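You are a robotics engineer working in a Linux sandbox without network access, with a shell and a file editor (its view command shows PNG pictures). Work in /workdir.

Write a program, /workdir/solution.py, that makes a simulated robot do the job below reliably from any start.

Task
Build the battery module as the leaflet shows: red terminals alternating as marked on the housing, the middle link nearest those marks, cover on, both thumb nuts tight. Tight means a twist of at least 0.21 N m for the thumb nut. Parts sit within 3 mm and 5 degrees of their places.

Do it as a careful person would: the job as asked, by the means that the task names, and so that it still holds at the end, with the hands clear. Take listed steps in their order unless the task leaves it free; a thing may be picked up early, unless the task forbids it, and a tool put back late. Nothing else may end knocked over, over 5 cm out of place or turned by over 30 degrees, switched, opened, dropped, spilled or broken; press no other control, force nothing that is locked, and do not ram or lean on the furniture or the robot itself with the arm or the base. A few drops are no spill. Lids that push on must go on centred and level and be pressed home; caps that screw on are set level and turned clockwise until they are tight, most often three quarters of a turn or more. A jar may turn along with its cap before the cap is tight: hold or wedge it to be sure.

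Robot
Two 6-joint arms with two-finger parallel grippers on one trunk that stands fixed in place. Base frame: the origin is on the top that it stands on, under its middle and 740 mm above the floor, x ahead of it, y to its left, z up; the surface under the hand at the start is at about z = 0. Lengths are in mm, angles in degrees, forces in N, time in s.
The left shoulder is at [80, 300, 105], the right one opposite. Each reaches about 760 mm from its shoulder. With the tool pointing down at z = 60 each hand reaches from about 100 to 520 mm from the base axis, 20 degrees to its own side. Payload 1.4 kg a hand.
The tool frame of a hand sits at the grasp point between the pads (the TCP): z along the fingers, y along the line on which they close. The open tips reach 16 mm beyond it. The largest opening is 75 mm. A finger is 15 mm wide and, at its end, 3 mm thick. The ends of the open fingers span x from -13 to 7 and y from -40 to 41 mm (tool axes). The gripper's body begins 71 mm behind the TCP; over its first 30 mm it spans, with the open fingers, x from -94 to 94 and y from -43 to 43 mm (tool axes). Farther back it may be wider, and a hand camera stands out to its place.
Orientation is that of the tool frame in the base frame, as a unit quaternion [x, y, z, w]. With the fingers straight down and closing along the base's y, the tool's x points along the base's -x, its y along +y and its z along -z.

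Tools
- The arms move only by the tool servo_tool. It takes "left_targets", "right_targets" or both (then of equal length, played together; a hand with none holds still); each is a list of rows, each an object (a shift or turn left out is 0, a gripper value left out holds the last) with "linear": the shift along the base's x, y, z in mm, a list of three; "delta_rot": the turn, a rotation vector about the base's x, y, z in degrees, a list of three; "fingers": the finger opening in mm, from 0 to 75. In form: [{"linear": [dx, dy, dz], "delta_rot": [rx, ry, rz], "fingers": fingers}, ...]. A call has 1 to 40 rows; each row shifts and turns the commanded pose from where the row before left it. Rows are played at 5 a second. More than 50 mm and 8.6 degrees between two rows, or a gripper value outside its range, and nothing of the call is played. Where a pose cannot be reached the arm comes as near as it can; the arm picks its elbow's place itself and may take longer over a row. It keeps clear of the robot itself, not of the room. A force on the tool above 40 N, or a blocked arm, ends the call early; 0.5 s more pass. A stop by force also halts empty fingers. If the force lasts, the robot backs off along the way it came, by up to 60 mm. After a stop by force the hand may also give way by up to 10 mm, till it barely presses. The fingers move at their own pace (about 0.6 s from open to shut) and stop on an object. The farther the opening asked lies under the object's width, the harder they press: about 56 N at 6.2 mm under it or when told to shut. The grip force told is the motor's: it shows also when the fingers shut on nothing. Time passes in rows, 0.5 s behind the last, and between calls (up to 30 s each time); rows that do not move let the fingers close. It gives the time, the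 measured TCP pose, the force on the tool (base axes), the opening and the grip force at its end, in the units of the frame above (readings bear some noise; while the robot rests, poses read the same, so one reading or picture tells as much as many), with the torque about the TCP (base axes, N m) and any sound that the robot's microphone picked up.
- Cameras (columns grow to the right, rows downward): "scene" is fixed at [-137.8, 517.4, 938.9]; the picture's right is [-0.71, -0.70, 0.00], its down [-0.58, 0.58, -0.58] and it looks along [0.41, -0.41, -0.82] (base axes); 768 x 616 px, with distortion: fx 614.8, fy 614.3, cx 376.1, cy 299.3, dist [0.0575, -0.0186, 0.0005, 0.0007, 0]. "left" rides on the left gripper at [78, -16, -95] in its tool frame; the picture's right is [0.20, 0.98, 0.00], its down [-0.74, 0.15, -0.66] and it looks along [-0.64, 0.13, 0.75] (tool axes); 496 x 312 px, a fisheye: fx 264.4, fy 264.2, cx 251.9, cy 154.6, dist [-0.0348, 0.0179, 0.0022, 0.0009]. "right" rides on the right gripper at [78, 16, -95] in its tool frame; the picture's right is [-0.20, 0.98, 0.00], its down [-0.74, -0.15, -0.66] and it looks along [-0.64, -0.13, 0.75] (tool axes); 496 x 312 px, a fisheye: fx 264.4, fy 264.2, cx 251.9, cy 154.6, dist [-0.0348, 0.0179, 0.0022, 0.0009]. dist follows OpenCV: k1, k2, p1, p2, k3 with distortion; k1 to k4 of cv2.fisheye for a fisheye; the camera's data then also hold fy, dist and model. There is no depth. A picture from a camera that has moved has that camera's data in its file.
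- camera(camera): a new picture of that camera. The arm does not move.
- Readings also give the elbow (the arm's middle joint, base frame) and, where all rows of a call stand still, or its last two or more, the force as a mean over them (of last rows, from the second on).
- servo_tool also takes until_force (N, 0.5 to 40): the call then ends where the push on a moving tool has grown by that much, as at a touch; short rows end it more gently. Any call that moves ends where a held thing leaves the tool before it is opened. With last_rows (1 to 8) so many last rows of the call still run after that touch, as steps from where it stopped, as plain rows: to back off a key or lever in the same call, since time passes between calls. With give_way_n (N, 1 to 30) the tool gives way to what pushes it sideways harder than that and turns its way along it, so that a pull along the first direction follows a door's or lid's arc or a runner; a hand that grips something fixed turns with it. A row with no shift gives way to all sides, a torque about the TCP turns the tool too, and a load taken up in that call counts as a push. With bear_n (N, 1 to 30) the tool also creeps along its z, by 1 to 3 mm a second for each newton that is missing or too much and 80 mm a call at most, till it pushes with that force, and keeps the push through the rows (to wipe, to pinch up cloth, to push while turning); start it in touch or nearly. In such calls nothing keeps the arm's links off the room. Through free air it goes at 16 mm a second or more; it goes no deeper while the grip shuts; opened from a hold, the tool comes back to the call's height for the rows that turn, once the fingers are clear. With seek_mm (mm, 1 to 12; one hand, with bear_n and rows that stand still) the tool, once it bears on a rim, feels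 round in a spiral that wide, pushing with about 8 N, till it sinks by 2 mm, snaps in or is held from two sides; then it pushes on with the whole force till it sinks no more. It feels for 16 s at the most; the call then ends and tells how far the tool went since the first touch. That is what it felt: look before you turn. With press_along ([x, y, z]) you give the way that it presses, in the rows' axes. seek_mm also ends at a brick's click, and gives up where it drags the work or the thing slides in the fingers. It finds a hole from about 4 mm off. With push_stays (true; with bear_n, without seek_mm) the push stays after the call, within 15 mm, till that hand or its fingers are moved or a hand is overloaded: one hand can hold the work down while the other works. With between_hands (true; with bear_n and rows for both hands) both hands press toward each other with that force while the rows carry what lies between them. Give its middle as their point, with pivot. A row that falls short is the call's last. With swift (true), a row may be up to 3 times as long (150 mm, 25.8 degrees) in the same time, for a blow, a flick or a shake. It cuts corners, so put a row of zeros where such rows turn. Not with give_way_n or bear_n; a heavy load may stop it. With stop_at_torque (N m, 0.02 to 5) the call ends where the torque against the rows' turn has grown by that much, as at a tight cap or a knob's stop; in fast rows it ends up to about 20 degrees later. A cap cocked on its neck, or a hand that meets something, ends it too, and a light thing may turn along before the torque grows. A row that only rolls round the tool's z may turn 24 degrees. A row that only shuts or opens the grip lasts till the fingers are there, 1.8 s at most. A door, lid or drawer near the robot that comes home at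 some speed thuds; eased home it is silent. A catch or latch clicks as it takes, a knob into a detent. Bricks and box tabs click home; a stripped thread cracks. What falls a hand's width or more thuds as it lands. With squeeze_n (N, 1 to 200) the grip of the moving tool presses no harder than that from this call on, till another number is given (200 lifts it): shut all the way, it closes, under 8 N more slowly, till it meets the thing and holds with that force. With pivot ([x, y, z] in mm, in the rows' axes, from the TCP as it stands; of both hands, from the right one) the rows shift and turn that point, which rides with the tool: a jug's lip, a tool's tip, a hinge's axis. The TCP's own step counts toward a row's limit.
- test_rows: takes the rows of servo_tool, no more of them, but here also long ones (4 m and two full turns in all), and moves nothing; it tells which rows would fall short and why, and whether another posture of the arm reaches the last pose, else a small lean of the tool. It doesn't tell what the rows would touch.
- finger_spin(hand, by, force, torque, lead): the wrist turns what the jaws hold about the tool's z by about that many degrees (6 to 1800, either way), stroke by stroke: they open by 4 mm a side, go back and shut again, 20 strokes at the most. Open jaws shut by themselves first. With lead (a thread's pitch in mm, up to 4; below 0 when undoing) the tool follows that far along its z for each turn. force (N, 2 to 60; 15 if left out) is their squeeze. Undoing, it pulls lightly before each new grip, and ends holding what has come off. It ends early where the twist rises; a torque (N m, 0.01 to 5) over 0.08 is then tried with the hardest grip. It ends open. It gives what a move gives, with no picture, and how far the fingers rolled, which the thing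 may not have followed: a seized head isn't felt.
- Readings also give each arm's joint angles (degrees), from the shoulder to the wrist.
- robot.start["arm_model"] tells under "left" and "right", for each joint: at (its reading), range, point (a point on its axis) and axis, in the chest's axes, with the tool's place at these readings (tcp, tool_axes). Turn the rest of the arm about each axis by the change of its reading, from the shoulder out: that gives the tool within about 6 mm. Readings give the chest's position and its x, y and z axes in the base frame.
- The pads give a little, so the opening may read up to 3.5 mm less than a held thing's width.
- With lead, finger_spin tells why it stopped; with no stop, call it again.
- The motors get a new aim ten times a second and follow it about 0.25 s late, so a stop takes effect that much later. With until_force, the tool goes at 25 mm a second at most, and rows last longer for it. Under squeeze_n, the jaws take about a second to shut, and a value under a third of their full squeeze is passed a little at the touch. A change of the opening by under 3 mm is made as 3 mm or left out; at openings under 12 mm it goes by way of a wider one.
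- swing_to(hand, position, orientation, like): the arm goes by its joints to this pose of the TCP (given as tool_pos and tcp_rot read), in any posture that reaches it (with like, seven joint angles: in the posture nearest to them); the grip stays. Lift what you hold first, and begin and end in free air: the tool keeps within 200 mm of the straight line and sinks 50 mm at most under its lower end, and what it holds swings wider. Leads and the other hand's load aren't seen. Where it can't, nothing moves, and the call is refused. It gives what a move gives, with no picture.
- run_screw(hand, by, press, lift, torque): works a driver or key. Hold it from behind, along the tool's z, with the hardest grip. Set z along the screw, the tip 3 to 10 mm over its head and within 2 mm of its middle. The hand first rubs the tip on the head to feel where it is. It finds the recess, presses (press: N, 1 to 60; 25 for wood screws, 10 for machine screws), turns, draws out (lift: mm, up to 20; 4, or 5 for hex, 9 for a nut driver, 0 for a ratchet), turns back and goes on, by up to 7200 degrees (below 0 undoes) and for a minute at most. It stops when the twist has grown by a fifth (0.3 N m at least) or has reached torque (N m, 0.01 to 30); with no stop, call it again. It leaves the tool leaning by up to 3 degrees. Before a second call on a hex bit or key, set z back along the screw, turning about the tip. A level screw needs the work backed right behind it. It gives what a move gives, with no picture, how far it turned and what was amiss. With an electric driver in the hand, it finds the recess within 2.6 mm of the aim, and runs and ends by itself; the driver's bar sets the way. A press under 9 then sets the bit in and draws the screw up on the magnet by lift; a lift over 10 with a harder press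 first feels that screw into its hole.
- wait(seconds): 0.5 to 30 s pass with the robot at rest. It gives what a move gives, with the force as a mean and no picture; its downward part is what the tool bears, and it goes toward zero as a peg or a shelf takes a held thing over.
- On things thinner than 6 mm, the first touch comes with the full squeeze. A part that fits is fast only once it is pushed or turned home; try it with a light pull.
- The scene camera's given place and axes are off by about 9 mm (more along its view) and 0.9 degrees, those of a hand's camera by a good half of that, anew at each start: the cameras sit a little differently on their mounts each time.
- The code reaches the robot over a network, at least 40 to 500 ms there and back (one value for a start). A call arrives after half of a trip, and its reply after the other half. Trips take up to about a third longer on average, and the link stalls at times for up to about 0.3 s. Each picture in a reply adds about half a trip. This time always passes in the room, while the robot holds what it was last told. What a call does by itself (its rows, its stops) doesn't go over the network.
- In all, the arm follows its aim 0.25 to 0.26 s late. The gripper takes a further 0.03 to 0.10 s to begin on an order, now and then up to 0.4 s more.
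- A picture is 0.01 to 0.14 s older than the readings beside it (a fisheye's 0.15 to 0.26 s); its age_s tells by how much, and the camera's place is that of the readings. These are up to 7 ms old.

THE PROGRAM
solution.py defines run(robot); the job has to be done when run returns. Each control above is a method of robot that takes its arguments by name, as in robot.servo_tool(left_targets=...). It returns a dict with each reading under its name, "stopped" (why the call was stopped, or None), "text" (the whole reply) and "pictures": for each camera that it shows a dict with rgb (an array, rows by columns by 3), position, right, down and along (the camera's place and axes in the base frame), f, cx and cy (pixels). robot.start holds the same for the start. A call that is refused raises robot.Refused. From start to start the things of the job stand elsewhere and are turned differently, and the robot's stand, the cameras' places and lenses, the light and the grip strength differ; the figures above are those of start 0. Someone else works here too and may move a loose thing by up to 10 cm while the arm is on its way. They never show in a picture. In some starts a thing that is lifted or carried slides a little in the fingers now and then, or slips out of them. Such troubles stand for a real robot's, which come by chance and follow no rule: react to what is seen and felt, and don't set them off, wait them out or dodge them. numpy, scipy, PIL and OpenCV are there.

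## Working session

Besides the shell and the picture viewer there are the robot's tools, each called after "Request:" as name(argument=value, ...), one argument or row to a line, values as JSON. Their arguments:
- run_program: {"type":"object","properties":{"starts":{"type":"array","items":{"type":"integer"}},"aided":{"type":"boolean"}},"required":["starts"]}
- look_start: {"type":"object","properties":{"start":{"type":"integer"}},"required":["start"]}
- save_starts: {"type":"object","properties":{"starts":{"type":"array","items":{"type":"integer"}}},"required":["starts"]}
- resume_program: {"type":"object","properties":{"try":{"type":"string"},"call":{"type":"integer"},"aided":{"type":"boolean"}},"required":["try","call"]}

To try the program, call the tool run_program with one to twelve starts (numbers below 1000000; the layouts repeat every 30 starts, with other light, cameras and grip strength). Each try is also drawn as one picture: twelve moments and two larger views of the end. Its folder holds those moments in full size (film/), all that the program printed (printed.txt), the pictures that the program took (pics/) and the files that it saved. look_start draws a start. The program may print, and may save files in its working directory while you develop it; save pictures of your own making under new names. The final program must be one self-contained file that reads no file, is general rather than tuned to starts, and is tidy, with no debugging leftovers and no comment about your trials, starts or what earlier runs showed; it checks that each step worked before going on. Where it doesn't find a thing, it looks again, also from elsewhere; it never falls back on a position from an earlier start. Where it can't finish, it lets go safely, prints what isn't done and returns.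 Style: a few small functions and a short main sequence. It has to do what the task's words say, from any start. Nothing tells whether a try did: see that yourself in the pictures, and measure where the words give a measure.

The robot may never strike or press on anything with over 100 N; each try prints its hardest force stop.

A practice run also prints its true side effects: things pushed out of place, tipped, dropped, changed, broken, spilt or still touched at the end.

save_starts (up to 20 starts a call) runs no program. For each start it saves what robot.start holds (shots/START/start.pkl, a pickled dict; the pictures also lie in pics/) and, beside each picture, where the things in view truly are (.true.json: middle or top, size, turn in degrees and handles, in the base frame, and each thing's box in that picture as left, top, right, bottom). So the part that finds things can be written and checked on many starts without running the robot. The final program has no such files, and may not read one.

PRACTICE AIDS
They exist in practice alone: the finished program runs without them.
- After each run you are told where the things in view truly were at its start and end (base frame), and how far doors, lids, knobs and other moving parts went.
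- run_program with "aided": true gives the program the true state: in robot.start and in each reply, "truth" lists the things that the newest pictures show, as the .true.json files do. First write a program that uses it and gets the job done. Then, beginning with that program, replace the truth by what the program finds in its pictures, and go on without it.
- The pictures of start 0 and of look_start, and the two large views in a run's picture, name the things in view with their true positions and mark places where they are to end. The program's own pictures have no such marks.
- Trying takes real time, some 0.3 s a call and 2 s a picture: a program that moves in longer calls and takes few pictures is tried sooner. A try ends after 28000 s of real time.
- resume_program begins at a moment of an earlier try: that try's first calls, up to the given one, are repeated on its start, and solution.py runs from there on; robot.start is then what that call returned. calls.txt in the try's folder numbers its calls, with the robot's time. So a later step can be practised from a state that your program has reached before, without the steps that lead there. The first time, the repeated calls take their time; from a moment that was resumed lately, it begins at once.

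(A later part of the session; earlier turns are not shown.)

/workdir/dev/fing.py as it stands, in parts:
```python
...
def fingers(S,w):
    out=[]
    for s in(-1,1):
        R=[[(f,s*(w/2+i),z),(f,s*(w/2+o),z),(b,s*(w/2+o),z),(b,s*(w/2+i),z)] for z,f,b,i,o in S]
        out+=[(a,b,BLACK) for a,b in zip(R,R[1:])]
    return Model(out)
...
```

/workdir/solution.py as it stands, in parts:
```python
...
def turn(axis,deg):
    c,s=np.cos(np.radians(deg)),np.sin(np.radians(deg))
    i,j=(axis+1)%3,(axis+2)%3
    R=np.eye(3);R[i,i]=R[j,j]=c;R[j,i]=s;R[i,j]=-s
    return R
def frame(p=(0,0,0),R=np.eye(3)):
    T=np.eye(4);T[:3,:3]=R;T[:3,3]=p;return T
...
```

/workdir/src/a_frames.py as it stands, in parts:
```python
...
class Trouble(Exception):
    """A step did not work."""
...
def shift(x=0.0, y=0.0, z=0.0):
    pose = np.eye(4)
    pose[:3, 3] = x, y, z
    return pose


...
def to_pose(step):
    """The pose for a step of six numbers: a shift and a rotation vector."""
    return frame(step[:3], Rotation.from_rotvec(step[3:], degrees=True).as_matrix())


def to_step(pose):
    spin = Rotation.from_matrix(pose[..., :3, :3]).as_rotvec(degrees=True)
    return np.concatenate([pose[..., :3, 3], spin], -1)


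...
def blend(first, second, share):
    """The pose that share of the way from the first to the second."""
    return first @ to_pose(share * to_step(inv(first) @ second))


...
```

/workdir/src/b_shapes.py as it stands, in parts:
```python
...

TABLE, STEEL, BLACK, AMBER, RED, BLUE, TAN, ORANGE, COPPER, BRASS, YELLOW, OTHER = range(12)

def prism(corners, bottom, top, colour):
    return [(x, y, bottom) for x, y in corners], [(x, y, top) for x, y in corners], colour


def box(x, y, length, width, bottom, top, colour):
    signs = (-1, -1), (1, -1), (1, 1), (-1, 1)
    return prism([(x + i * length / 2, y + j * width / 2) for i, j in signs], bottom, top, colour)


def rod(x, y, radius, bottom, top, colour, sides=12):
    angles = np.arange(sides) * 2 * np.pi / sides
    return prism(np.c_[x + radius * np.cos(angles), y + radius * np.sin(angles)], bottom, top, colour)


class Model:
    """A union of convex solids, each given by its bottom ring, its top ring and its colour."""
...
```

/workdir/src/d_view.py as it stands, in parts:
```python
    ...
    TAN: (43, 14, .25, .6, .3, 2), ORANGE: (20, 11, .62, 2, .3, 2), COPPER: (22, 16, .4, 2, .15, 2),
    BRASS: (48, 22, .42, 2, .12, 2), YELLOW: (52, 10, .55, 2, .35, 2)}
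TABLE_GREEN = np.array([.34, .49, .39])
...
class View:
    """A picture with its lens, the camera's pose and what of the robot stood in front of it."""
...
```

View /workdir/dev/a.png

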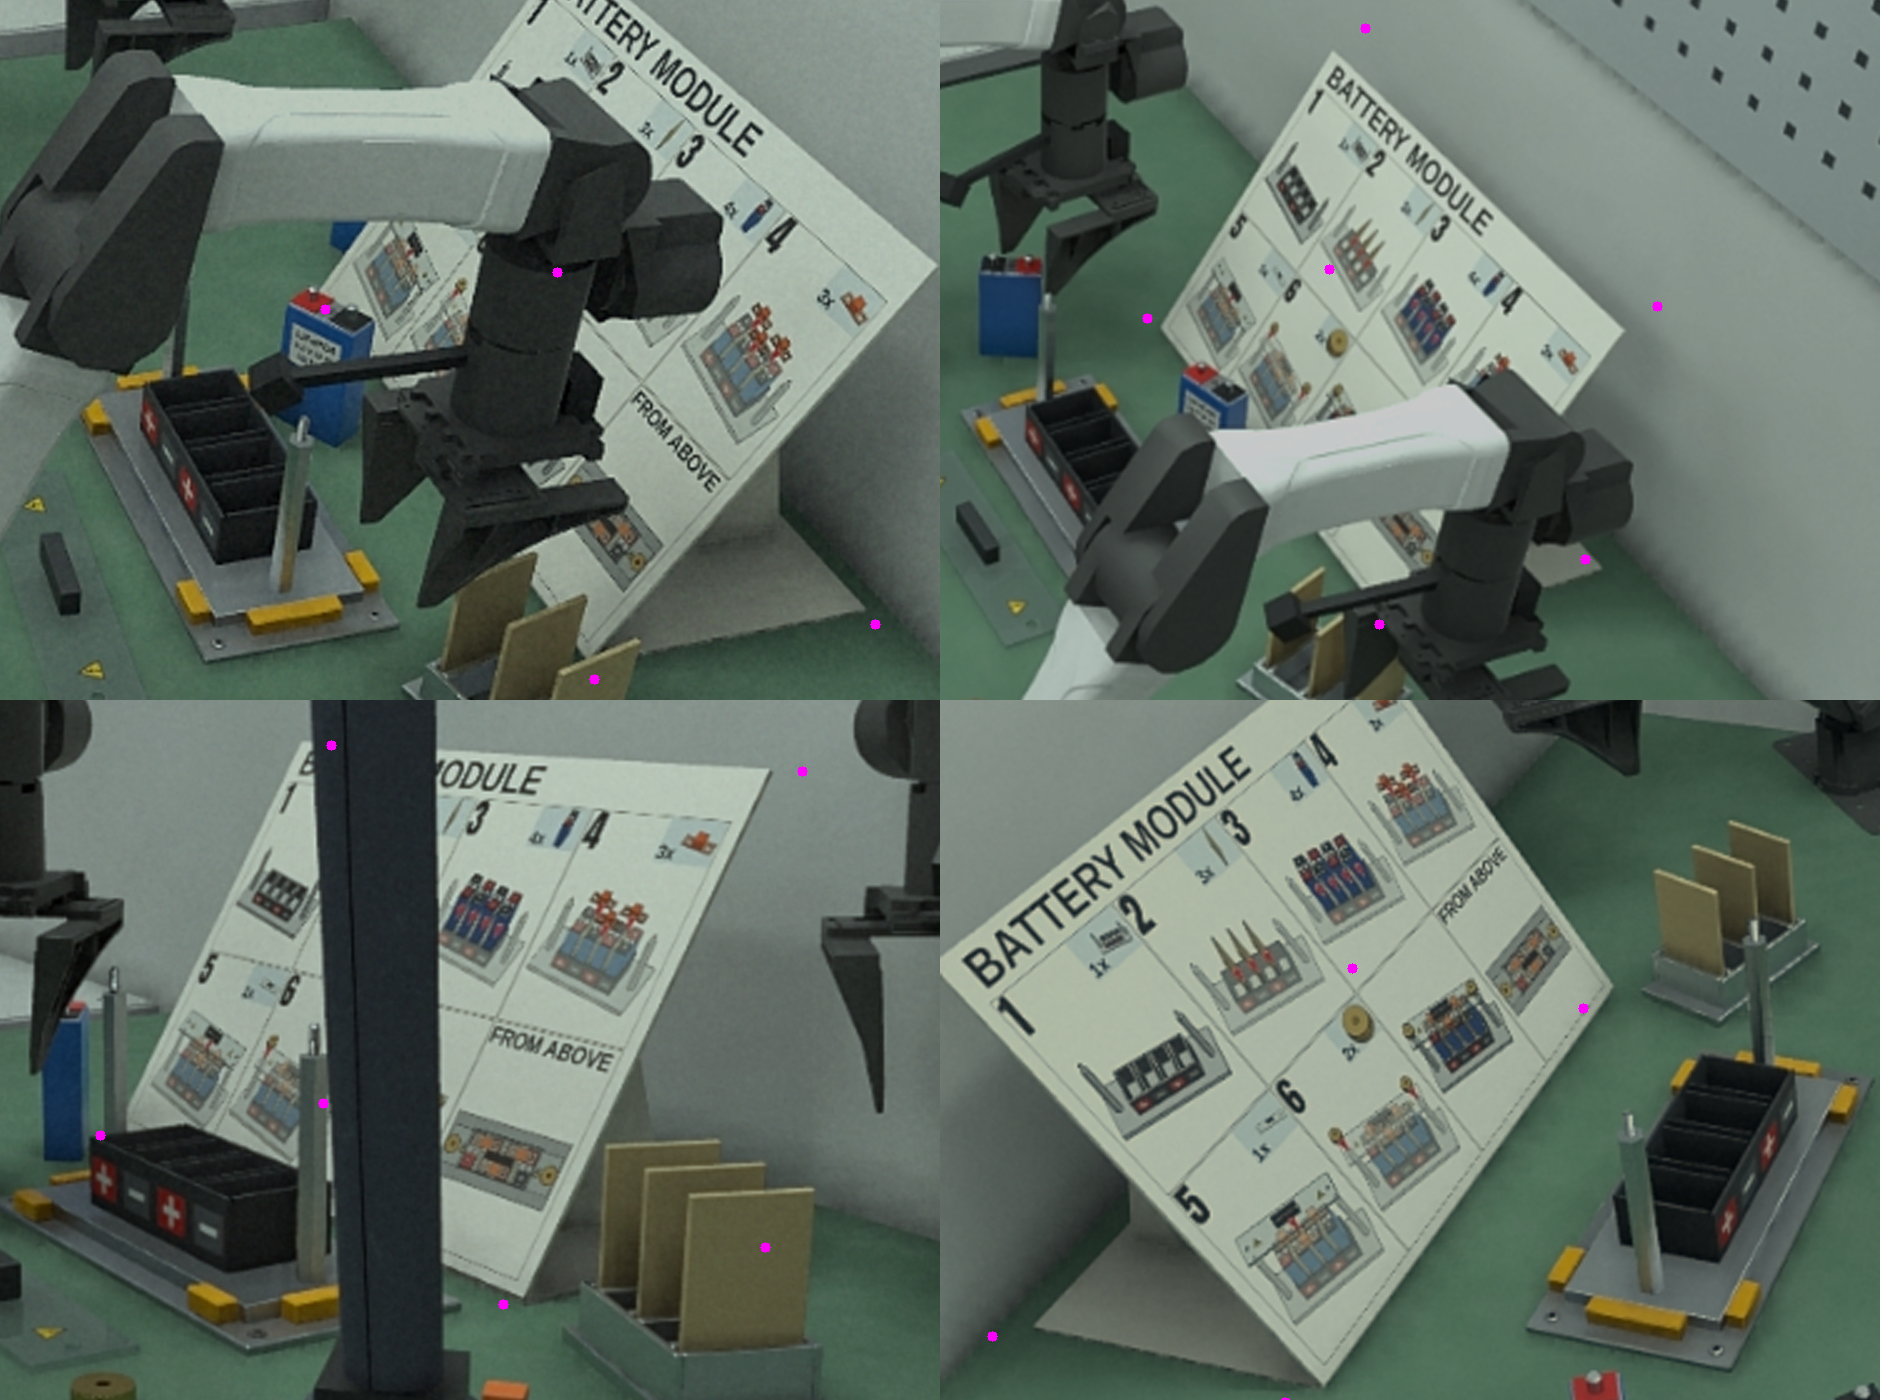

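```bash
cd /workdir/src; sed -i 's/TABLE, STEEL, BLACK, AMBER, RED, BLUE, TAN, ORANGE, COPPER, BRASS, YELLOW, OTHER = range(12)/TABLE, STEEL, BLACK, AMBER, RED, BLUE, TAN, ORANGE, COPPER, BRASS, YELLOW, PAPER, OTHER = range(13)/' b_shapes.py
sed -i 's/YELLOW: (52, 10, .55, 2, .35, 2)}/YELLOW: (52, 10, .55, 2, .35, 2), PAPER: (0, 999, -1, .22, .55, 9)}/' d_view.py
cat > c_parts.py <<'E'
PITCH, FLOOR, RIM, POST, SHOULDER, STUD = 38.4, 15, 55, 102.5, 132, 148
CELL_TOP, TERMINAL, ROW, COVER_THICK = 97.5, 108, 16, 3
SLOTS = 42, 8
BOTH = -1, 1

MODELS = {
    'housing': Model(
        [box(0, 0, 287.4, 127.3, 0, 6, STEEL), box(0, 0, 240, 100, 6, FLOOR, STEEL)]
        + [box(100 * i, 57 * j, 28.7, 12, 6, 17, AMBER) for i in BOTH for j in BOTH]
        + [box(127.6 * i, 0, 12, 58.8, 6, 17, AMBER) for i in BOTH]
        + [box(0, 30.7 * j, 149, 3.5, FLOOR, RIM, BLACK) for j in BOTH]
        + [box(72.8 * i, 0, 3.5, 64.8, FLOOR, RIM, BLACK) for i in BOTH]
        + [box(k * PITCH, 0, 11, 62, FLOOR, RIM - 2, BLACK) for k in (-1, 0, 1)]
        + [box(k * PITCH, -32.4, 28, .4, 22.8, 44.7, RED) for k in (-1.5, .5)]
        + [rod(POST * i, 0, 7.25, FLOOR, SHOULDER, STEEL, 6) for i in BOTH]
        + [rod(POST * i, 0, 3, SHOULDER, STUD, STEEL, 8) for i in BOTH]),
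    'leaflet': Model(
        [([(-210, -95, 0), (210, -95, 0), (210, -88, 0), (-210, -88, 0)],
          [(-210, 56, 262), (210, 56, 262), (210, 63, 262), (-210, 63, 262)], PAPER),
         box(0, 4, 420, 184, 0, 3, OTHER), box(0, 20, 300, 8, 0, 180, OTHER)]),
    'holder': Model([box(0, 0, 123, 70, 0, 7.5, STEEL), box(0, 0, 99, 69, 7.5, 32, STEEL)]),
    'separator': Model([box(0, 0, 3.9, 55, 0, 93.5, TAN)]),
    'cell': Model(
        [box(0, 0, 25.6, 55.4, 0, 96, BLUE), box(0, 0, 24.5, 54, 96, 96.3, STEEL),
         box(0, -ROW, 21.3, 20.3, 96, CELL_TOP, RED), box(0, ROW, 21.3, 20.3, 96, CELL_TOP, BLACK)]
        + [rod(0, ROW * j, 3.5, CELL_TOP, TERMINAL, STEEL, 8) for j in BOTH]),
    'link': Model(
        [box(0, 0, 56, 17, 0, 2, COPPER), box(0, 0, 17.3, 16.5, 2, 16.5, ORANGE)]
        + [rod(19.1 * i, 0, 4.9, 1.9, 2.1, OTHER) for i in BOTH]),
    'cover': Model(
        [box(0, 0, 232, 58, 0, COVER_THICK, OTHER), box(0, 0, 60, 12, COVER_THICK, 25, BLACK)]
        + [prism([(82 * i - 8, -7), (82 * i + 8, -7), (82 * i, 7)], 3, 3.1, YELLOW) for i in BOTH]),
    'nut': Model([rod(0, 0, 14.2, 0, 15.5, BRASS, 20), rod(0, 0, 3.1, 15.5, 15.6, BLACK, 8)]),
    'mast': Model([rod(0, 0, 48, 0, 70, BLACK), rod(-15, 0, 35, 70, 450, BLACK, 8)]),
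}

# Cuts through a finger, from its tip: z, front and back x, inner and outer y beyond the gap.
FINGER_CUTS = [(14.2, 5.7, -5.5, .1, 2.9), (-1.6, 5.7, -19.6, .2, 5.5),
               (-15.1, 6.1, -32, 1.1, 8.1), (-51, 6.1, -64.3, 3.2, 23.1)]


def finger(sign):
    rings = [[(front, sign * inner, z), (front, sign * outer, z), (back, sign * outer, z), (back, sign * inner, z)]
             for z, front, back, inner, outer in FINGER_CUTS]
    solids = [(low, high, BLACK) for low, high in zip(rings, rings[1:])]
    return Model(solids + [box(-45, sign * 14, 103, 26, -68, -51, OTHER)])


FINGERS = {sign: finger(sign) for sign in BOTH}
GRIPPER = Model([box(-42, 0, 94, 104, -95, -66, OTHER), rod(-44, 0, 32, -170, -95, OTHER, 8)])
CAMERA = Model([box(0, 0, 30, 30, -26, 4, OTHER)])
LINKS = [Model([solid]) for solid in (
    rod(0, 0, 55, -105, 40, OTHER, 8), box(0, 0, 64, 84, -30, 295, OTHER), box(-52, 0, 76, 70, -20, 275, OTHER),
    box(0, 0, 64, 70, -25, 50, OTHER), box(-32, 0, 126, 60, -30, 30, OTHER))]


class Thing:
    """Something with a shape and a pose; placed tells that it sits in the module."""

    def __init__(self, kind, pose, model=None):
        self.kind, self.pose, self.model = kind, pose, model or MODELS[kind]
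        self.placed = False


E
cat > e_arm.py <<'E'
# ---------------------------------------------------------------- arms

JOINTS = [((0, 0, 0), 2), ((20, 0, 0), 1), ((0, 0, 264), 1), ((-60, 0, 245), 1), ((0, 0, 74), 0), ((0, 0, 0), 2)]
TOOL = shift(44, 0, 166.3)
LIMITS = np.array([[-140, -88, 16, -88, -88, -118], [140, 118, 175, 88, 88, 118]])
FRICTION = np.array([.4, .8, .8, .8, .55, .55])
# How far the base, the joints' zeros and the tool may be from where the readings have them.
ARM_DOUBT = np.array([15, 15, 8, 1, 1.5, 2.5, 1, 2, 2, 3, 3, 3, 1.5, 1.5, 1.5, .5, .5, .5])


def chain(angles):
    """The frames of the six joints and of the tool, from the shoulder."""
    frames = [np.eye(4)]
    for (offset, axis), angle in zip(JOINTS, np.moveaxis(angles, -1, 0)):
        frames.append(frames[-1] @ shift(*offset) @ turn(axis, angle))
    return frames[1:] + [frames[-1] @ TOOL]


def unchain(pose):
    """The joint angles for a tool pose seen from the shoulder; nan where it is too far."""
    x, y, z = (pose @ inv(TOOL))[:3, 3]
    bearing = np.arctan2(y, x)
    axes = turn(2, -np.degrees(bearing)) @ pose
    pitch = np.arctan2(axes[0, 2], axes[2, 2]) % (2 * np.pi)
    out, up = np.hypot(x, y) - 20 - 74 * np.sin(pitch), z - 74 * np.cos(pitch)
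    upper, fore = 264, np.hypot(60, 245)
    cosine = (out ** 2 + up ** 2 - upper ** 2 - fore ** 2) / (2 * upper * fore)
    if abs(cosine) > 1:
        return np.full(6, np.nan)
    bend = np.arccos(cosine)
    shoulder = np.arctan2(out, up) - np.arctan2(fore * np.sin(bend), upper + fore * cosine)
    elbow = bend + np.arctan2(60, 245)
    return np.degrees([bearing, shoulder, elbow, pitch - shoulder - elbow,
                       np.arcsin(-axes[1, 2]), np.arctan2(axes[1, 0], axes[1, 1])])


def slack(angles):
    """Degrees left to the nearest joint limit."""
    return np.nan_to_num(np.minimum(angles - LIMITS[0], LIMITS[1] - angles).min(-1), nan=-99)


def aim(heading, tilt):
    """The tool pointing down, then tilted so that the fingers lead toward the heading."""
    return turn(2, heading) @ turn(1, 180 - tilt)


def ease(count):
    """Shares of a way that start and end slowly."""
    return .5 - .5 * np.cos(np.linspace(0, np.pi, count + 1))


class Arm:
    """One arm: its calibration, its readings and moves that allow for its joints' friction."""

    def __init__(self, robot, side):
        self.robot, self.side, self.sign = robot, side, 1 if side == 'left' else -1
        self.base = shift(60, 300 * self.sign, 105)
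        self.errors, self.sightings = np.zeros(18), []
        self.leads, self.sense = np.array([0 * FRICTION, FRICTION, -FRICTION]), np.zeros(6, int)
        self.load = None
        self.read(robot.start)
        self.command = self.reading
        self.mount = inv(self.reading) @ View(robot.start['pictures'][side]).pose

    def read(self, reply):
        axes = Rotation.from_quat(reply[self.side + '_tcp_rot']).as_matrix()
        self.reply, self.reading = reply, frame(reply[self.side + '_tool_pos'], axes)
        self.angles, self.opening = unchain(inv(self.base) @ self.reading), reply[self.side + '_grip_width']
        if self.load:
            self.load.pose = self.tool() @ self.grip

    def frames(self, angles, errors=None):
        """The true frames of the joints and the tool at these readings."""
        base, zeros, tool = (self.errors if errors is None else errors).reshape(3, 6)
        frames = [self.base @ to_pose(base) @ pose for pose in chain(angles + zeros)]
        return frames[:-1] + [frames[-1] @ to_pose(tool)]

    def tool(self, angles=None):
        return self.frames(self.angles if angles is None else angles)[-1]

    def solve(self, pose):
        base, zeros, tool = self.errors.reshape(3, 6)
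        return unchain(inv(self.base @ to_pose(base)) @ pose @ inv(to_pose(tool))) - zeros

    def pieces(self, angles, opening):
        """The arm's models with their poses: links from the base on, gripper, camera, fingers."""
        *joints, tool = self.frames(angles)
        return (list(zip(LINKS, joints)) + [(GRIPPER, tool), (CAMERA, tool @ self.mount)]
                + [(FINGERS[sign], tool @ shift(y=sign * opening / 2)) for sign in BOTH])

    def body(self):
        return [Thing('arm', pose, model) for model, pose in self.pieces(self.angles, self.opening)]

    def calibrate(self, landmark):
        """Fits the arm's errors to all poses from which its camera has seen the landmark."""
        angles, seen = (np.array(column) for column in zip(*self.sightings))

        def misses(errors):
            steps = to_step(inv(landmark) @ self.frames(angles, errors)[-1] @ self.mount @ inv(seen) @ landmark)
            return np.r_[(steps / (1, 1, 1, .3, .3, .3)).ravel(), errors / ARM_DOUBT]

        self.errors = least_squares(misses, self.errors, loss='soft_l1', x_scale=ARM_DOUBT, max_nfev=30).x

    def rows(self, path):
        """Rows for a path of joint angles, each joint led by its friction; the last senses and angles."""
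        rows, pose, sense, before = [], self.command, self.sense, self.angles
        for angles, after in zip(path, list(path[1:]) + [path[-1]]):
            change = np.where(abs(angles - before) > .03, angles - before, after - before)
            moving = abs(change) > .03
            sense, before = np.where(moving, np.sign(change), sense).astype(int), np.where(moving, angles, before)
            led = np.clip(angles + self.leads[sense, range(6)], LIMITS[0] + .5, LIMITS[1] - .5)
            goal = self.base @ chain(led)[-1]
            step = np.r_[goal[:3, 3] - pose[:3, 3], to_step(goal @ inv(pose))[3:]]
            count = int(max(norm(step[:3]) / 48, norm(step[3:]) / 8.2)) + 1
            rows += [{'linear': list(step[:3] / count), 'delta_rot': list(step[3:] / count)}] * count
            pose = goal
        return rows, sense, led

    def follow(self, path, touching=False, **options):
        """Moves along a path of joint angles; unless it is touching, it learns the friction from it."""
        if slack(np.array(path)).min() < 0:
            raise Trouble('a move is out of reach')
        rows, self.sense, led = self.rows(path)
        rows, self.command = rows + [{}], self.base @ chain(led)[-1]
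        moved = np.ptp(np.vstack([self.angles, path]), axis=0) > .03
        for first in range(0, len(rows), 40):
            self.send(rows[first:first + 40], **options)
        if not touching:
            surprise = moved * np.clip(led - self.angles - self.leads[self.sense, range(6)], -1.5, 1.5)
            self.leads += .45 * surprise
            self.leads[self.sense, range(6)] += .35 * surprise

    def send(self, rows, **options):
        self.read(self.robot.servo_tool(**{self.side + '_targets': rows}, **options))
        if self.reply['stopped'] or any('out of reach' in name for name in self.reply):
            self.command, self.sense = self.reading, np.zeros(6, int)
            raise Trouble(self.reply['stopped'] or 'a move fell short')

    def sweep(self, *stops):
        """The path from here through these joint angles, at travelling speed."""
        path = [self.angles]
        for stop in stops:
            start = path[-1]
            step = to_step(inv(self.tool(start)) @ self.tool(stop))
            count = int(max(norm(step[:3]) / 26, norm(step[3:]) / 5, abs(stop - start).max() / 5)) + 2
            path += list(start + np.outer(ease(count)[1:], stop - start))
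        return path

    def slide(self, goal, pace=8, **options):
        """Takes the tool straight to the goal, by about that many mm a row."""
        start = self.tool()
        step = to_step(inv(start) @ goal)
        count = int(max(norm(step[:3]) / pace, norm(step[3:]) / 4)) + 1
        self.follow([self.solve(blend(start, goal, share)) for share in ease(count)], **options)

    def settle(self, goal, within=.6):
        """Slides to the goal and corrects till the tool is there."""
        for _ in range(5):
            self.slide(goal)
            miss = to_step(inv(goal) @ self.tool())
            if norm(miss[:3]) < within and norm(miss[3:]) < within * .6:
                return

    def set_fingers(self, opening, squeeze=200):
        self.send([{'fingers': opening}, {}, {}], squeeze_n=squeeze)


E
cd ../dev; cat > build.py <<'E'
import glob,sys
def lib(): return ''.join(open(f).read() for f in sorted(glob.glob('/workdir/src/*.py')))
if __name__=='__main__':
    s=lib()
    for f in sys.argv[1:]: s+='\n\n'+open(f).read()
    open('/workdir/solution.py','w').write(s)
E
cat > spy.py <<'E'
import pickle,time
LOG=[]
np.set_printoptions(precision=2,suppress=True,linewidth=200)
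class Spy:
    def __init__(s,robot): s.r=robot;s.start=robot.start;s.Refused=robot.Refused;LOG.append(('start',{},robot.start))
    def __getattr__(s,name):
        def call(**kw):
            r=getattr(s.r,name)(**kw);LOG.append((name,kw,r));return r
        return call
def save(): pickle.dump(LOG,open('log.pkl','wb'))
E
cat > x1.py <<'E'
def run(robot):
    robot=Spy(robot);t0=time.time()
    arms=[Arm(robot,s) for s in('left','right')]
    def perch(a,b,r=195,z=195,hd=0,tilt=10): return a.solve(shift(*a.base[:2,3])@turn(2,b*a.sign)@shift(r,0,z)@aim(hd*a.sign,tilt))
    try:
        for a in arms:
            q=a.angles;up=a.solve(shift(z=70)@a.tool()@turn(1,-18));
            a.follow(a.sweep(up,perch(a,q[0]*a.sign),perch(a,70)))
        robot.camera(camera='scene')
        for a in arms:
            for b,hd in((70,0),(20,0),(-20,0),(-60,0),(-10,-50),(10,0)):
                q=perch(a,b,hd=hd);a.follow(a.sweep(q));e=a.angles-q
                robot.camera(camera=a.side)
                g=shift(*np.random.uniform(-2,2,3))@a.tool();es=[]
                if b in(20,-20):
                  for k in range(3): a.slide(g);es.append(to_step(inv(g)@a.tool()))
                  print(a.side,e,[(round(norm(x[:3]),1),round(norm(x[3:]),2)) for x in es])
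            print(a.leads[1],a.leads[2])
    finally:
        save();print('real',time.time()-t0)
E
python3 build.py spy.py x1.py; cd ..; python3 -c "
exec(open('solution.py').read())
import pickle
for i in (0,6,20,29):
  class R: start=pickle.load(open(f'shots/{i}/start.pkl','rb'))
  for s in('left','right'):
    a=Arm(R,s);up=a.solve(shift(z=70)@a.tool()@turn(1,-18));print(a.angles,a.tool()[:3,3],up,a.solve(shift(*a.base[:2,3])@shift(195,0,195)@aim(0,10)),a.solve(shift(*a.base[:2,3])@shift(195,0,195)@aim(-50,10)))
"
```

```text
[-0.51 25.08 76.58 79.02  0.47 -0.73] [397.1 295.1 113.6] [-0.62  9.32 80.54 72.82  0.18 -0.95] [  0.   -13.87  99.62  84.25  -0.     0.  ] [ -3.1  -14.01  99.58  87.56   7.28  46.46]
[ 0.53 25.92 73.62 81.71 -0.59  0.87] [ 397.7 -294.5  121.7] [ 0.66 10.54 77.13 75.59 -0.25  1.13] [  0.   -13.87  99.62  84.25  -0.     0.  ] [ -3.1  -14.01  99.58  87.56   7.28  46.46]
[62.46 22.29 80.91 76.97 -0.56 61.54] [186.4 629.6 111.9] [70.19 17.48 70.05 86.01 16.23 68.37] [  0.   -13.87  99.62  84.25  -0.     0.  ] [ -3.1  -14.01  99.58  87.56   7.28  46.46]
[ 11.19   4.46 100.17  76.32  -0.53  10.84] [ 299.  -242.7  124.9] [13.59 -9.5  96.59 76.29  3.51 12.79] [  0.   -13.87  99.62  84.25  -0.     0.  ] [ -3.1  -14.01  99.58  87.56   7.28  46.46]
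[-11.08   4.15  98.4   77.93   0.56 -10.85] [299.6 243.  133.8] [-13.49  -9.23  94.31  77.83  -3.51 -12.8 ] [  0.   -13.87  99.62  84.25  -0.     0.  ] [ -3.1  -14.01  99.58  87.56   7.28  46.46]
[ 0.52 25.71 73.   82.43 -0.47  0.86] [ 397.  -294.9  125.7] [ 0.65 10.54 76.19 76.41 -0.14  1.09] [  0.   -13.87  99.62  84.25  -0.     0.  ] [ -3.1  -14.01  99.58  87.56   7.28  46.46]
[-0.53 25.21 75.74 79.74  0.58 -0.87] [397.5 294.5 116.5] [-0.67  9.58 79.56 73.54  0.24 -1.14] [  0.   -13.87  99.62  84.25  -0.     0.  ] [ -3.1  -14.01  99.58  87.56   7.28  46.46]
[12.37 25.29 74.   81.6  -0.77 11.56] [ 387.2 -216.9  123.9] [14.22 10.47 76.69 76.18  3.34 13.02] [  0.   -13.87  99.62  84.25  -0.     0.  ] [ -3.1  -14.01  99.58  87.56   7.28  46.46]
```

```bash
cd /workdir/dev; sed -i 's/tilt=10/tilt=15/; s/up=a.solve(shift(z=70)@a.tool()@turn(1,-18));/up=q-(0,15,0,0,0,0)/; s/z=195,hd/z=200,hd/' x1.py; python3 build.py spy.py x1.py
```

```text
(no output)
```

Request:
run_program(
  starts=[0,6,20,29,9,13],
)

```text
start 0: the program ran to its end; ended at 68 s after 39 calls; force stops 0; side effects: none; picture: runs/007_start0/film.png
truly, at the start (base frame, mm): small cell middle [134.0, 155.0, 54.0], turned 142.0 degrees; small cell middle [282.0, 525.0, 54.0], turned 6.0 degrees; small cell middle [491.0, 20.0, 54.0], turned -24.0 degrees; small cell middle [347.0, 517.0, 54.0], turned 37.0 degrees; cell separator middle [473.0, -123.0, 55.0], turned -100.0 degrees; cell link middle [175.0, -104.0, 9.0], turned -78.0 degrees; cell separator middle [466.0, -165.0, 55.0], turned -100.0 degrees; cell link middle [218.0, -160.0, 9.0], turned 179.0 degrees; cell separator middle [458.0, -206.0, 55.0], turned -100.0 degrees; cell link middle [266.0, -312.0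, 9.0], turned 105.0 degrees; module cover middle [237.0, 210.0, 13.0], turned -79.0 degrees; thumb nut middle [405.0, 307.0, 8.0], turned 102.0 degrees; thumb nut middle [109.0, -101.0, 8.0], turned 172.0 degrees; slotted holder middle [466.0, -165.0, 17.0], turned -100.0 degrees; module housing middle [373.0, 100.0, 77.0], turned -90.0 degrees; leaflet middle [640.0, 11.0, 133.0], turned -90.0 degrees
truly, at the end (base frame, mm): small cell middle [282.0, 525.0, 54.0], turned 6.0 degrees; small cell middle [491.0, 20.0, 54.0], turned -24.0 degrees; small cell middle [347.0, 517.0, 54.0], turned 37.0 degrees; cell separator middle [473.0, -123.0, 55.0], turned -100.0 degrees; cell link middle [175.0, -104.0, 9.0], turned -78.0 degrees; cell separator middle [466.0, -165.0, 55.0], turned -100.0 degrees; cell link middle [218.0, -160.0, 9.0], turned 179.0 degrees; cell separator middle [458.0, -206.0, 55.0], turned -100.0 degrees; cell link middle [266.0, -312.0, 9.0], turned 105.0 degrees; module cover middle [237.0, 210.0, 13.0], turned -79.0 degrees; thumb nut middle [405.0, 307.0, 8.0], turned 102.0 degrees; thumb nut middle [109.0, -101.0, 8.0], turned 172.0 degrees; module housing middle [373.0, 100.0, 77.0], turned -90.0 degrees; slotted holder middle [466.0, -165.0, 17.0], turned -100.0 degrees
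left [ 0.25 -0.07 -0.21 -0.15  0.66  0.87] [(np.float64(1.2), np.float64(0.16)), (np.float64(1.3), np.float64(0.94)), (np.float64(2.4), np.float64(0.28))]
left [ 0.37 -0.12 -0.24  0.18  0.24  0.55] [(np.float64(1.4), np.float64(0.32)), (np.float64(1.6), np.float64(0.52)), (np.float64(1.0), np.float64(0.28))]
[0.39 0.25 0.58 0.42 0.66 0.45] [-0.43 -0.52 -0.82 -0.62 -0.41 -0.5 ]
right [ 0.11  0.63 -0.46 -0.19 -0.86  0.21] [(np.float64(1.3), np.float64(0.23)), (np.float64(1.8), np.float64(0.36)), (np.float64(0.7), np.float64(0.13))]
right [ 0.18 -0.59  0.47 -0.06 -0.11 -0.97] [(np.float64(1.3), np.float64(0.27)), (np.float64(1.0), np.float64(0.27)), (np.float64(2.0), np.float64(0.39))]
[0.16 0.15 0.71 0.39 0.47 0.5 ] [-0.47 -0.5  -0.57 -0.78 -0.53 -0.72]
real 52.68331432342529

start 6: the program ran to its end; ended at 74 s after 39 calls; force stops 0; side effects: none; picture: runs/007_start6/film.png
truly, at the start (base frame, mm): small cell middle [447.0, 463.0, 54.0], turned 179.0 degrees; small cell middle [562.0, 387.0, 54.0], turned -17.0 degrees; small cell middle [651.0, 383.0, 54.0], turned -17.0 degrees; small cell middle [538.0, 546.0, 54.0], turned 10.0 degrees; cell separator middle [323.0, -51.0, 55.0], turned -154.0 degrees; cell link middle [125.0, 65.0, 9.0], turned -23.0 degrees; cell separator middle [285.0, -69.0, 55.0], turned -154.0 degrees; cell link middle [194.0, 88.0, 9.0], turned -61.0 degrees; cell separator middle [247.0, -88.0, 55.0], turned -154.0 degrees; cell link middle [64.0, 128.0, 9.0], turned -171.0 degrees; module cover middle [299.0, 348.0, 13.0], turned -114.0 degrees; thumb nut middle [701.0, 447.0, 8.0], turned 2.0 degrees; thumb nut middle [206.0, 193.0, 8.0], turned 169.0 degrees; slotted holder middle [285.0, -69.0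, 17.0], turned -154.0 degrees; leaflet middle [589.0, -12.0, 133.0], turned -135.0 degrees; module housing middle [405.0, 161.0, 77.0], turned -135.0 degrees
truly, at the end (base frame, mm): small cell middle [447.0, 463.0, 54.0], turned 179.0 degrees; small cell middle [562.0, 387.0, 54.0], turned -17.0 degrees; small cell middle [651.0, 383.0, 54.0], turned -17.0 degrees; small cell middle [538.0, 546.0, 54.0], turned 10.0 degrees; cell separator middle [323.0, -51.0, 55.0], turned -154.0 degrees; cell link middle [125.0, 65.0, 9.0], turned -23.0 degrees; cell separator middle [285.0, -69.0, 55.0], turned -154.0 degrees; cell link middle [194.0, 88.0, 9.0], turned -61.0 degrees; cell separator middle [247.0, -88.0, 55.0], turned -154.0 degrees; cell link middle [64.0, 128.0, 9.0], turned -171.0 degrees; module cover middle [299.0, 348.0, 13.0], turned -114.0 degrees; thumb nut middle [701.0, 447.0, 8.0], turned 2.0 degrees; thumb nut middle [206.0, 193.0, 8.0], turned 169.0 degrees; module housing middle [405.0, 161.0, 77.0], turned -135.0 degrees; slotted holder middle [285.0, -69.0, 17.0], turned -154.0 degrees
left [ 0.27  0.25 -0.53  0.35  0.87  1.35] [(np.float64(1.8), np.float64(0.57)), (np.float64(1.7), np.float64(0.11)), (np.float64(0.9), np.float64(0.34))]
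left [ 0.01 -0.01 -0.27  0.04 -0.36 -0.06] [(np.float64(1.3), np.float64(0.26)), (np.float64(0.5), np.float64(0.27)), (np.float64(1.1), np.float64(0.44))]
[0.28 0.42 0.71 0.64 0.41 0.41] [-0.3  -0.75 -0.98 -0.66 -0.44 -0.48]
right [-0.39  0.27 -0.39  0.68 -0.9  -0.42] [(np.float64(1.3), np.float64(0.16)), (np.float64(0.6), np.float64(0.25)), (np.float64(1.1), np.float64(0.3))]
right [ 0.21 -0.35  0.15  0.07  0.19 -0.4 ] [(np.float64(0.6), np.float64(0.38)), (np.float64(0.7), np.float64(0.36)), (np.float64(0.2), np.float64(0.0))]
[0.14 0.68 0.29 0.69 0.28 0.39] [-0.41 -0.3  -1.03 -0.52 -0.61 -0.61]
real 56.0506808757782

start 20: the program crashed; ended at 17 s after 6 calls; force stops 0; side effects: none; picture: runs/007_start20/film.png
truly, at the start (base frame, mm): small cell middle [13.0, 114.0, 54.0], turned 127.0 degrees; small cell middle [302.0, 73.0, 54.0], turned -164.0 degrees; small cell middle [150.0, -10.0, 54.0], turned 100.0 degrees; small cell middle [105.0, -81.0, 54.0], turned 82.0 degrees; cell separator middle [534.0, -170.0, 55.0], turned -56.0 degrees; cell link middle [358.0, -363.0, 9.0], turned -30.0 degrees; cell separator middle [557.0, -205.0, 55.0], turned -56.0 degrees; cell link middle [455.0, -340.0, 9.0], turned -15.0 degrees; cell separator middle [581.0, -240.0, 55.0], turned -56.0 degrees; cell link middle [333.0, -512.0, 9.0], turned 47.0 degrees; module cover middle [228.0, -192.0, 13.0], turned -57.0 degrees; thumb nut middle [218.0, 123.0, 8.0], turned 145.0 degrees; thumb nut middle [382.0, -304.0, 8.0], turned 135.0 degrees; slotted holder middle [557.0, -205.0, 17.0], turned -56.0 degrees; module housing middle [334.0, -90.0, 77.0], turned -45.0 degrees; leaflet middle [556.0, 67.0, 133.0], turned -44.0 degrees
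truly, at the end (base frame, mm): small cell middle [13.0, 114.0, 54.0], turned 127.0 degrees; small cell middle [302.0, 73.0, 54.0], turned -164.0 degrees; small cell middle [150.0, -10.0, 54.0], turned 100.0 degrees; small cell middle [105.0, -81.0, 54.0], turned 82.0 degrees; cell separator middle [534.0, -170.0, 55.0], turned -56.0 degrees; cell link middle [358.0, -363.0, 9.0], turned -30.0 degrees; cell separator middle [557.0, -205.0, 55.0], turned -56.0 degrees; cell link middle [455.0, -340.0, 9.0], turned -15.0 degrees; cell separator middle [581.0, -240.0, 55.0], turned -56.0 degrees; cell link middle [333.0, -512.0, 9.0], turned 47.0 degrees; module cover middle [228.0, -192.0, 13.0], turned -57.0 degrees; thumb nut middle [218.0, 123.0, 8.0], turned 145.0 degrees; thumb nut middle [382.0, -304.0, 8.0], turned 135.0 degrees
real 11.985578775405884
Traceback (most recent call last):
  File "solution.py", line 575, in run
    q=perch(a,b,hd=hd);a.follow(a.sweep(q));e=a.angles-q
                       ~~~~~~~~^^^^^^^^^^^^
  File "solution.py", line 509, in follow
    self.send(rows[first:first + 40], **options)
    ~~~~~~~~~^^^^^^^^^^^^^^^^^^^^^^^^^^^^^^^^^^^
  File "solution.py", line 519, in send
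    raise Trouble(self.reply['stopped'] or 'a move fell short')
<run_path>.Trouble: stopped in row 7 (left hand): the arm was blocked; the commanded pose is now the measured one

start 29: the program ran to its end; ended at 72 s after 39 calls; force stops 0; side effects: none; picture: runs/007_start29/film.png
truly, at the start (base frame, mm): small cell middle [488.0, 350.0, 54.0], turned 97.0 degrees; small cell middle [602.0, 304.0, 54.0], turned 102.0 degrees; small cell middle [337.0, 507.0, 54.0], turned 126.0 degrees; small cell middle [521.0, 426.0, 54.0], turned 148.0 degrees; cell separator middle [318.0, -80.0, 55.0], turned -154.0 degrees; cell link middle [141.0, 235.0, 9.0], turned 25.0 degrees; cell separator middle [280.0, -98.0, 55.0], turned -154.0 degrees; cell link middle [207.0, -20.0, 9.0], turned -93.0 degrees; cell separator middle [242.0, -117.0, 55.0], turned -154.0 degrees; cell link middle [16.0, -94.0, 9.0], turned -66.0 degrees; module cover middle [313.0, 255.0, 13.0], turned -137.0 degrees; thumb nut middle [342.0, 393.0, 8.0], turned -69.0 degrees; thumb nut middle [170.0, 149.0, 8.0], turned 35.0 degrees; module housing middle [405.0, 161.0, 77.0], turned -135.0 degrees; slotted holder middle [280.0, -98.0, 17.0], turned -154.0 degrees; leaflet middle [579.0, 66.0, 133.0], turned -134.0 degrees
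truly, at the end (base frame, mm): small cell middle [488.0, 350.0, 54.0], turned 97.0 degrees; small cell middle [602.0, 304.0, 54.0], turned 102.0 degrees; small cell middle [337.0, 507.0, 54.0], turned 126.0 degrees; small cell middle [521.0, 426.0, 54.0], turned 148.0 degrees; cell separator middle [318.0, -80.0, 55.0], turned -154.0 degrees; cell link middle [141.0, 235.0, 9.0], turned 25.0 degrees; cell separator middle [280.0, -98.0, 55.0], turned -154.0 degrees; cell link middle [207.0, -20.0, 9.0], turned -93.0 degrees; cell separator middle [242.0, -117.0, 55.0], turned -154.0 degrees; cell link middle [16.0, -94.0, 9.0], turned -66.0 degrees; module cover middle [313.0, 255.0, 13.0], turned -137.0 degrees; thumb nut middle [342.0, 393.0, 8.0], turned -69.0 degrees; thumb nut middle [170.0, 149.0, 8.0], turned 35.0 degrees; module housing middle [405.0, 161.0, 77.0], turned -135.0 degrees; slotted holder middle [280.0, -98.0, 17.0], turned -154.0 degrees; leaflet middle [579.0, 66.0, 133.0], turned -134.0 degrees
left [ 0.11  0.54 -0.41 -0.06  0.81  1.08] [(np.float64(1.8), np.float64(0.62)), (np.float64(1.4), np.float64(0.34)), (np.float64(1.1), np.float64(0.44))]
left [ 0.26  0.16 -0.32  0.21  0.19 -0.02] [(np.float64(1.5), np.float64(0.34)), (np.float64(1.3), np.float64(0.38)), (np.float64(1.0), np.float64(0.11))]
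[0.41 0.26 0.73 0.49 0.65 0.3 ] [-0.31 -0.45 -0.91 -0.75 -0.36 -0.64]
right [ 0.05 -0.39  0.45 -0.   -0.63  0.12] [(np.float64(1.9), np.float64(0.22)), (np.float64(0.6), np.float64(0.26)), (np.float64(1.6), np.float64(0.52))]
right [ 0.25 -0.03  0.15  0.03 -0.11  0.29] [(np.float64(0.4), np.float64(0.37)), (np.float64(0.3), np.float64(0.36)), (np.float64(1.0), np.float64(0.39))]
[0.24 0.25 0.84 0.28 0.71 0.39] [-0.47 -0.75 -0.55 -0.78 -0.67 -0.97]
real 54.73959279060364

start 9: the program ran to its end; ended at 74 s after 39 calls; force stops 0; side effects: none; picture: runs/007_start9/film.png
truly, at the start (base frame, mm): small cell middle [472.0, 411.0, 54.0], turned 142.0 degrees; small cell middle [589.0, 513.0, 54.0], turned -179.0 degrees; small cell middle [371.0, 628.0, 54.0], turned 70.0 degrees; small cell middle [186.0, 218.0, 54.0], turned -21.0 degrees; cell separator middle [474.0, -48.0, 55.0], turned -85.0 degrees; cell link middle [205.0, 77.0, 9.0], turned -122.0 degrees; cell separator middle [478.0, -90.0, 55.0], turned -85.0 degrees; cell link middle [228.0, -20.0, 9.0], turned 34.0 degrees; cell separator middle [481.0, -132.0, 55.0], turned -85.0 degrees; cell link middle [145.0, -226.0, 9.0], turned -50.0 degrees; module cover middle [157.0, 552.0, 13.0], turned 53.0 degrees; thumb nut middle [491.0, 80.0, 8.0], turned -16.0 degrees; thumb nut middle [138.0, 89.0, 8.0], turned -47.0 degrees; module housing middle [373.0, 200.0, 77.0], turned -90.0 degrees; slotted holder middle [478.0, -90.0, 17.0], turned -85.0 degrees; leaflet middle [637.0, 215.0, 133.0], turned -90.0 degrees
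truly, at the end (base frame, mm): small cell middle [472.0, 411.0, 54.0], turned 142.0 degrees; small cell middle [589.0, 513.0, 54.0], turned -179.0 degrees; small cell middle [371.0, 628.0, 54.0], turned 70.0 degrees; small cell middle [186.0, 218.0, 54.0], turned -21.0 degrees; cell separator middle [474.0, -48.0, 55.0], turned -85.0 degrees; cell link middle [205.0, 77.0, 9.0], turned -122.0 degrees; cell separator middle [478.0, -90.0, 55.0], turned -85.0 degrees; cell link middle [228.0, -20.0, 9.0], turned 34.0 degrees; cell separator middle [481.0, -132.0, 55.0], turned -85.0 degrees; cell link middle [145.0, -226.0, 9.0], turned -50.0 degrees; module cover middle [157.0, 552.0, 13.0], turned 53.0 degrees; thumb nut middle [491.0, 80.0, 8.0], turned -16.0 degrees; thumb nut middle [138.0, 89.0, 8.0], turned -47.0 degrees; module housing middle [373.0, 200.0, 77.0], turned -90.0 degrees; slotted holder middle [478.0, -90.0, 17.0], turned -85.0 degrees; leaflet middle [637.0, 215.0, 133.0], turned -90.0 degrees
left [-0.05 -0.37 -0.2   0.4   0.67 -0.13] [(np.float64(1.7), np.float64(0.25)), (np.float64(0.8), np.float64(0.16)), (np.float64(0.7), np.float64(0.32))]
left [-0.11 -0.11 -0.01 -0.1   0.2  -0.15] [(np.float64(1.0), np.float64(0.16)), (np.float64(2.0), np.float64(0.2)), (np.float64(0.5), np.float64(0.16))]
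[0.29 0.38 0.72 0.56 0.54 0.43] [-0.11 -0.48 -0.8  -0.76 -0.49 -0.73]
right [-0.02 -0.09 -0.01 -0.2  -0.58  0.16] [(np.float64(0.8), np.float64(0.11)), (np.float64(1.2), np.float64(0.28)), (np.float64(1.3), np.float64(0.0))]
right [ 0.2   0.23 -0.4   0.56 -0.1  -0.12] [(np.float64(0.3), np.float64(0.16)), (np.float64(0.7), np.float64(0.32)), (np.float64(0.7), np.float64(0.23))]
[0.35 0.4  0.27 0.56 0.53 0.57] [-0.43 -0.35 -0.98 -0.38 -0.75 -0.45]
real 54.220176458358765

start 13: the program ran to its end; ended at 68 s after 39 calls; force stops 0; side effects: none; picture: runs/007_start13/film.png
truly, at the start (base frame, mm): small cell middle [486.0, 40.0, 54.0], turned 96.0 degrees; small cell middle [426.0, 130.0, 54.0], turned 147.0 degrees; small cell middle [179.0, 72.0, 54.0], turned -103.0 degrees; small cell middle [469.0, 260.0, 54.0], turned -32.0 degrees; cell separator middle [409.0, -328.0, 55.0], turned -76.0 degrees; cell link middle [254.0, -326.0, 9.0], turned 103.0 degrees; cell separator middle [419.0, -369.0, 55.0], turned -76.0 degrees; cell link middle [272.0, -406.0, 9.0], turned -103.0 degrees; cell separator middle [430.0, -409.0, 55.0], turned -76.0 degrees; cell link middle [175.0, -437.0, 9.0], turned 166.0 degrees; module cover middle [143.0, -107.0, 13.0], turned -84.0 degrees; thumb nut middle [260.0, 92.0, 8.0], turned -93.0 degrees; thumb nut middle [282.0, -76.0, 8.0], turned 178.0 degrees; slotted holder middle [419.0, -369.0, 17.0], turned -76.0 degrees; module housing middle [373.0, -100.0, 77.0], turned -90.0 degrees; leaflet middle [647.0, -59.0, 133.0], turned -89.0 degrees
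truly, at the end (base frame, mm): small cell middle [486.0, 40.0, 54.0], turned 96.0 degrees; small cell middle [426.0, 130.0, 54.0], turned 147.0 degrees; small cell middle [179.0, 72.0, 54.0], turned -103.0 degrees; small cell middle [469.0, 260.0, 54.0], turned -32.0 degrees; cell separator middle [409.0, -328.0, 55.0], turned -76.0 degrees; cell link middle [254.0, -326.0, 9.0], turned 103.0 degrees; cell separator middle [419.0, -369.0, 55.0], turned -76.0 degrees; cell link middle [272.0, -406.0, 9.0], turned -103.0 degrees; cell separator middle [430.0, -409.0, 55.0], turned -76.0 degrees; cell link middle [175.0, -437.0, 9.0], turned 166.0 degrees; module cover middle [143.0, -107.0, 13.0], turned -84.0 degrees; thumb nut middle [260.0, 92.0, 8.0], turned -93.0 degrees; thumb nut middle [282.0, -76.0, 8.0], turned 178.0 degrees; slotted holder middle [419.0, -369.0, 17.0], turned -76.0 degrees; module housing middle [373.0, -100.0, 77.0], turned -90.0 degrees
left [ 0.11 -0.49  0.12  0.48  0.23 -0.61] [(np.float64(1.6), np.float64(0.0)), (np.float64(0.8), np.float64(0.11)), (np.float64(0.8), np.float64(0.33))]
left [ 0.36  0.41 -0.19 -0.36  0.54  0.03] [(np.float64(1.4), np.float64(0.42)), (np.float64(1.2), np.float64(0.28)), (np.float64(1.9), np.float64(0.55))]
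[0.68 0.29 0.66 0.73 0.56 0.7 ] [-0.29 -0.69 -0.97 -0.66 -0.53 -0.37]
right [ 0.26 -0.73  0.04  0.06  0.09  0.94] [(np.float64(1.0), np.float64(0.47)), (np.float64(0.6), np.float64(0.29)), (np.float64(0.9), np.float64(0.32))]
right [ 0.32  0.18  0.48 -0.27 -0.05  0.11] [(np.float64(0.8), np.float64(0.18)), (np.float64(0.6), np.float64(0.18)), (np.float64(0.6), np.float64(0.18))]
[0.06 0.72 0.42 0.35 0.48 0.31] [-0.54 -0.31 -1.   -0.7  -0.52 -0.67]
real 49.2703115940094
```

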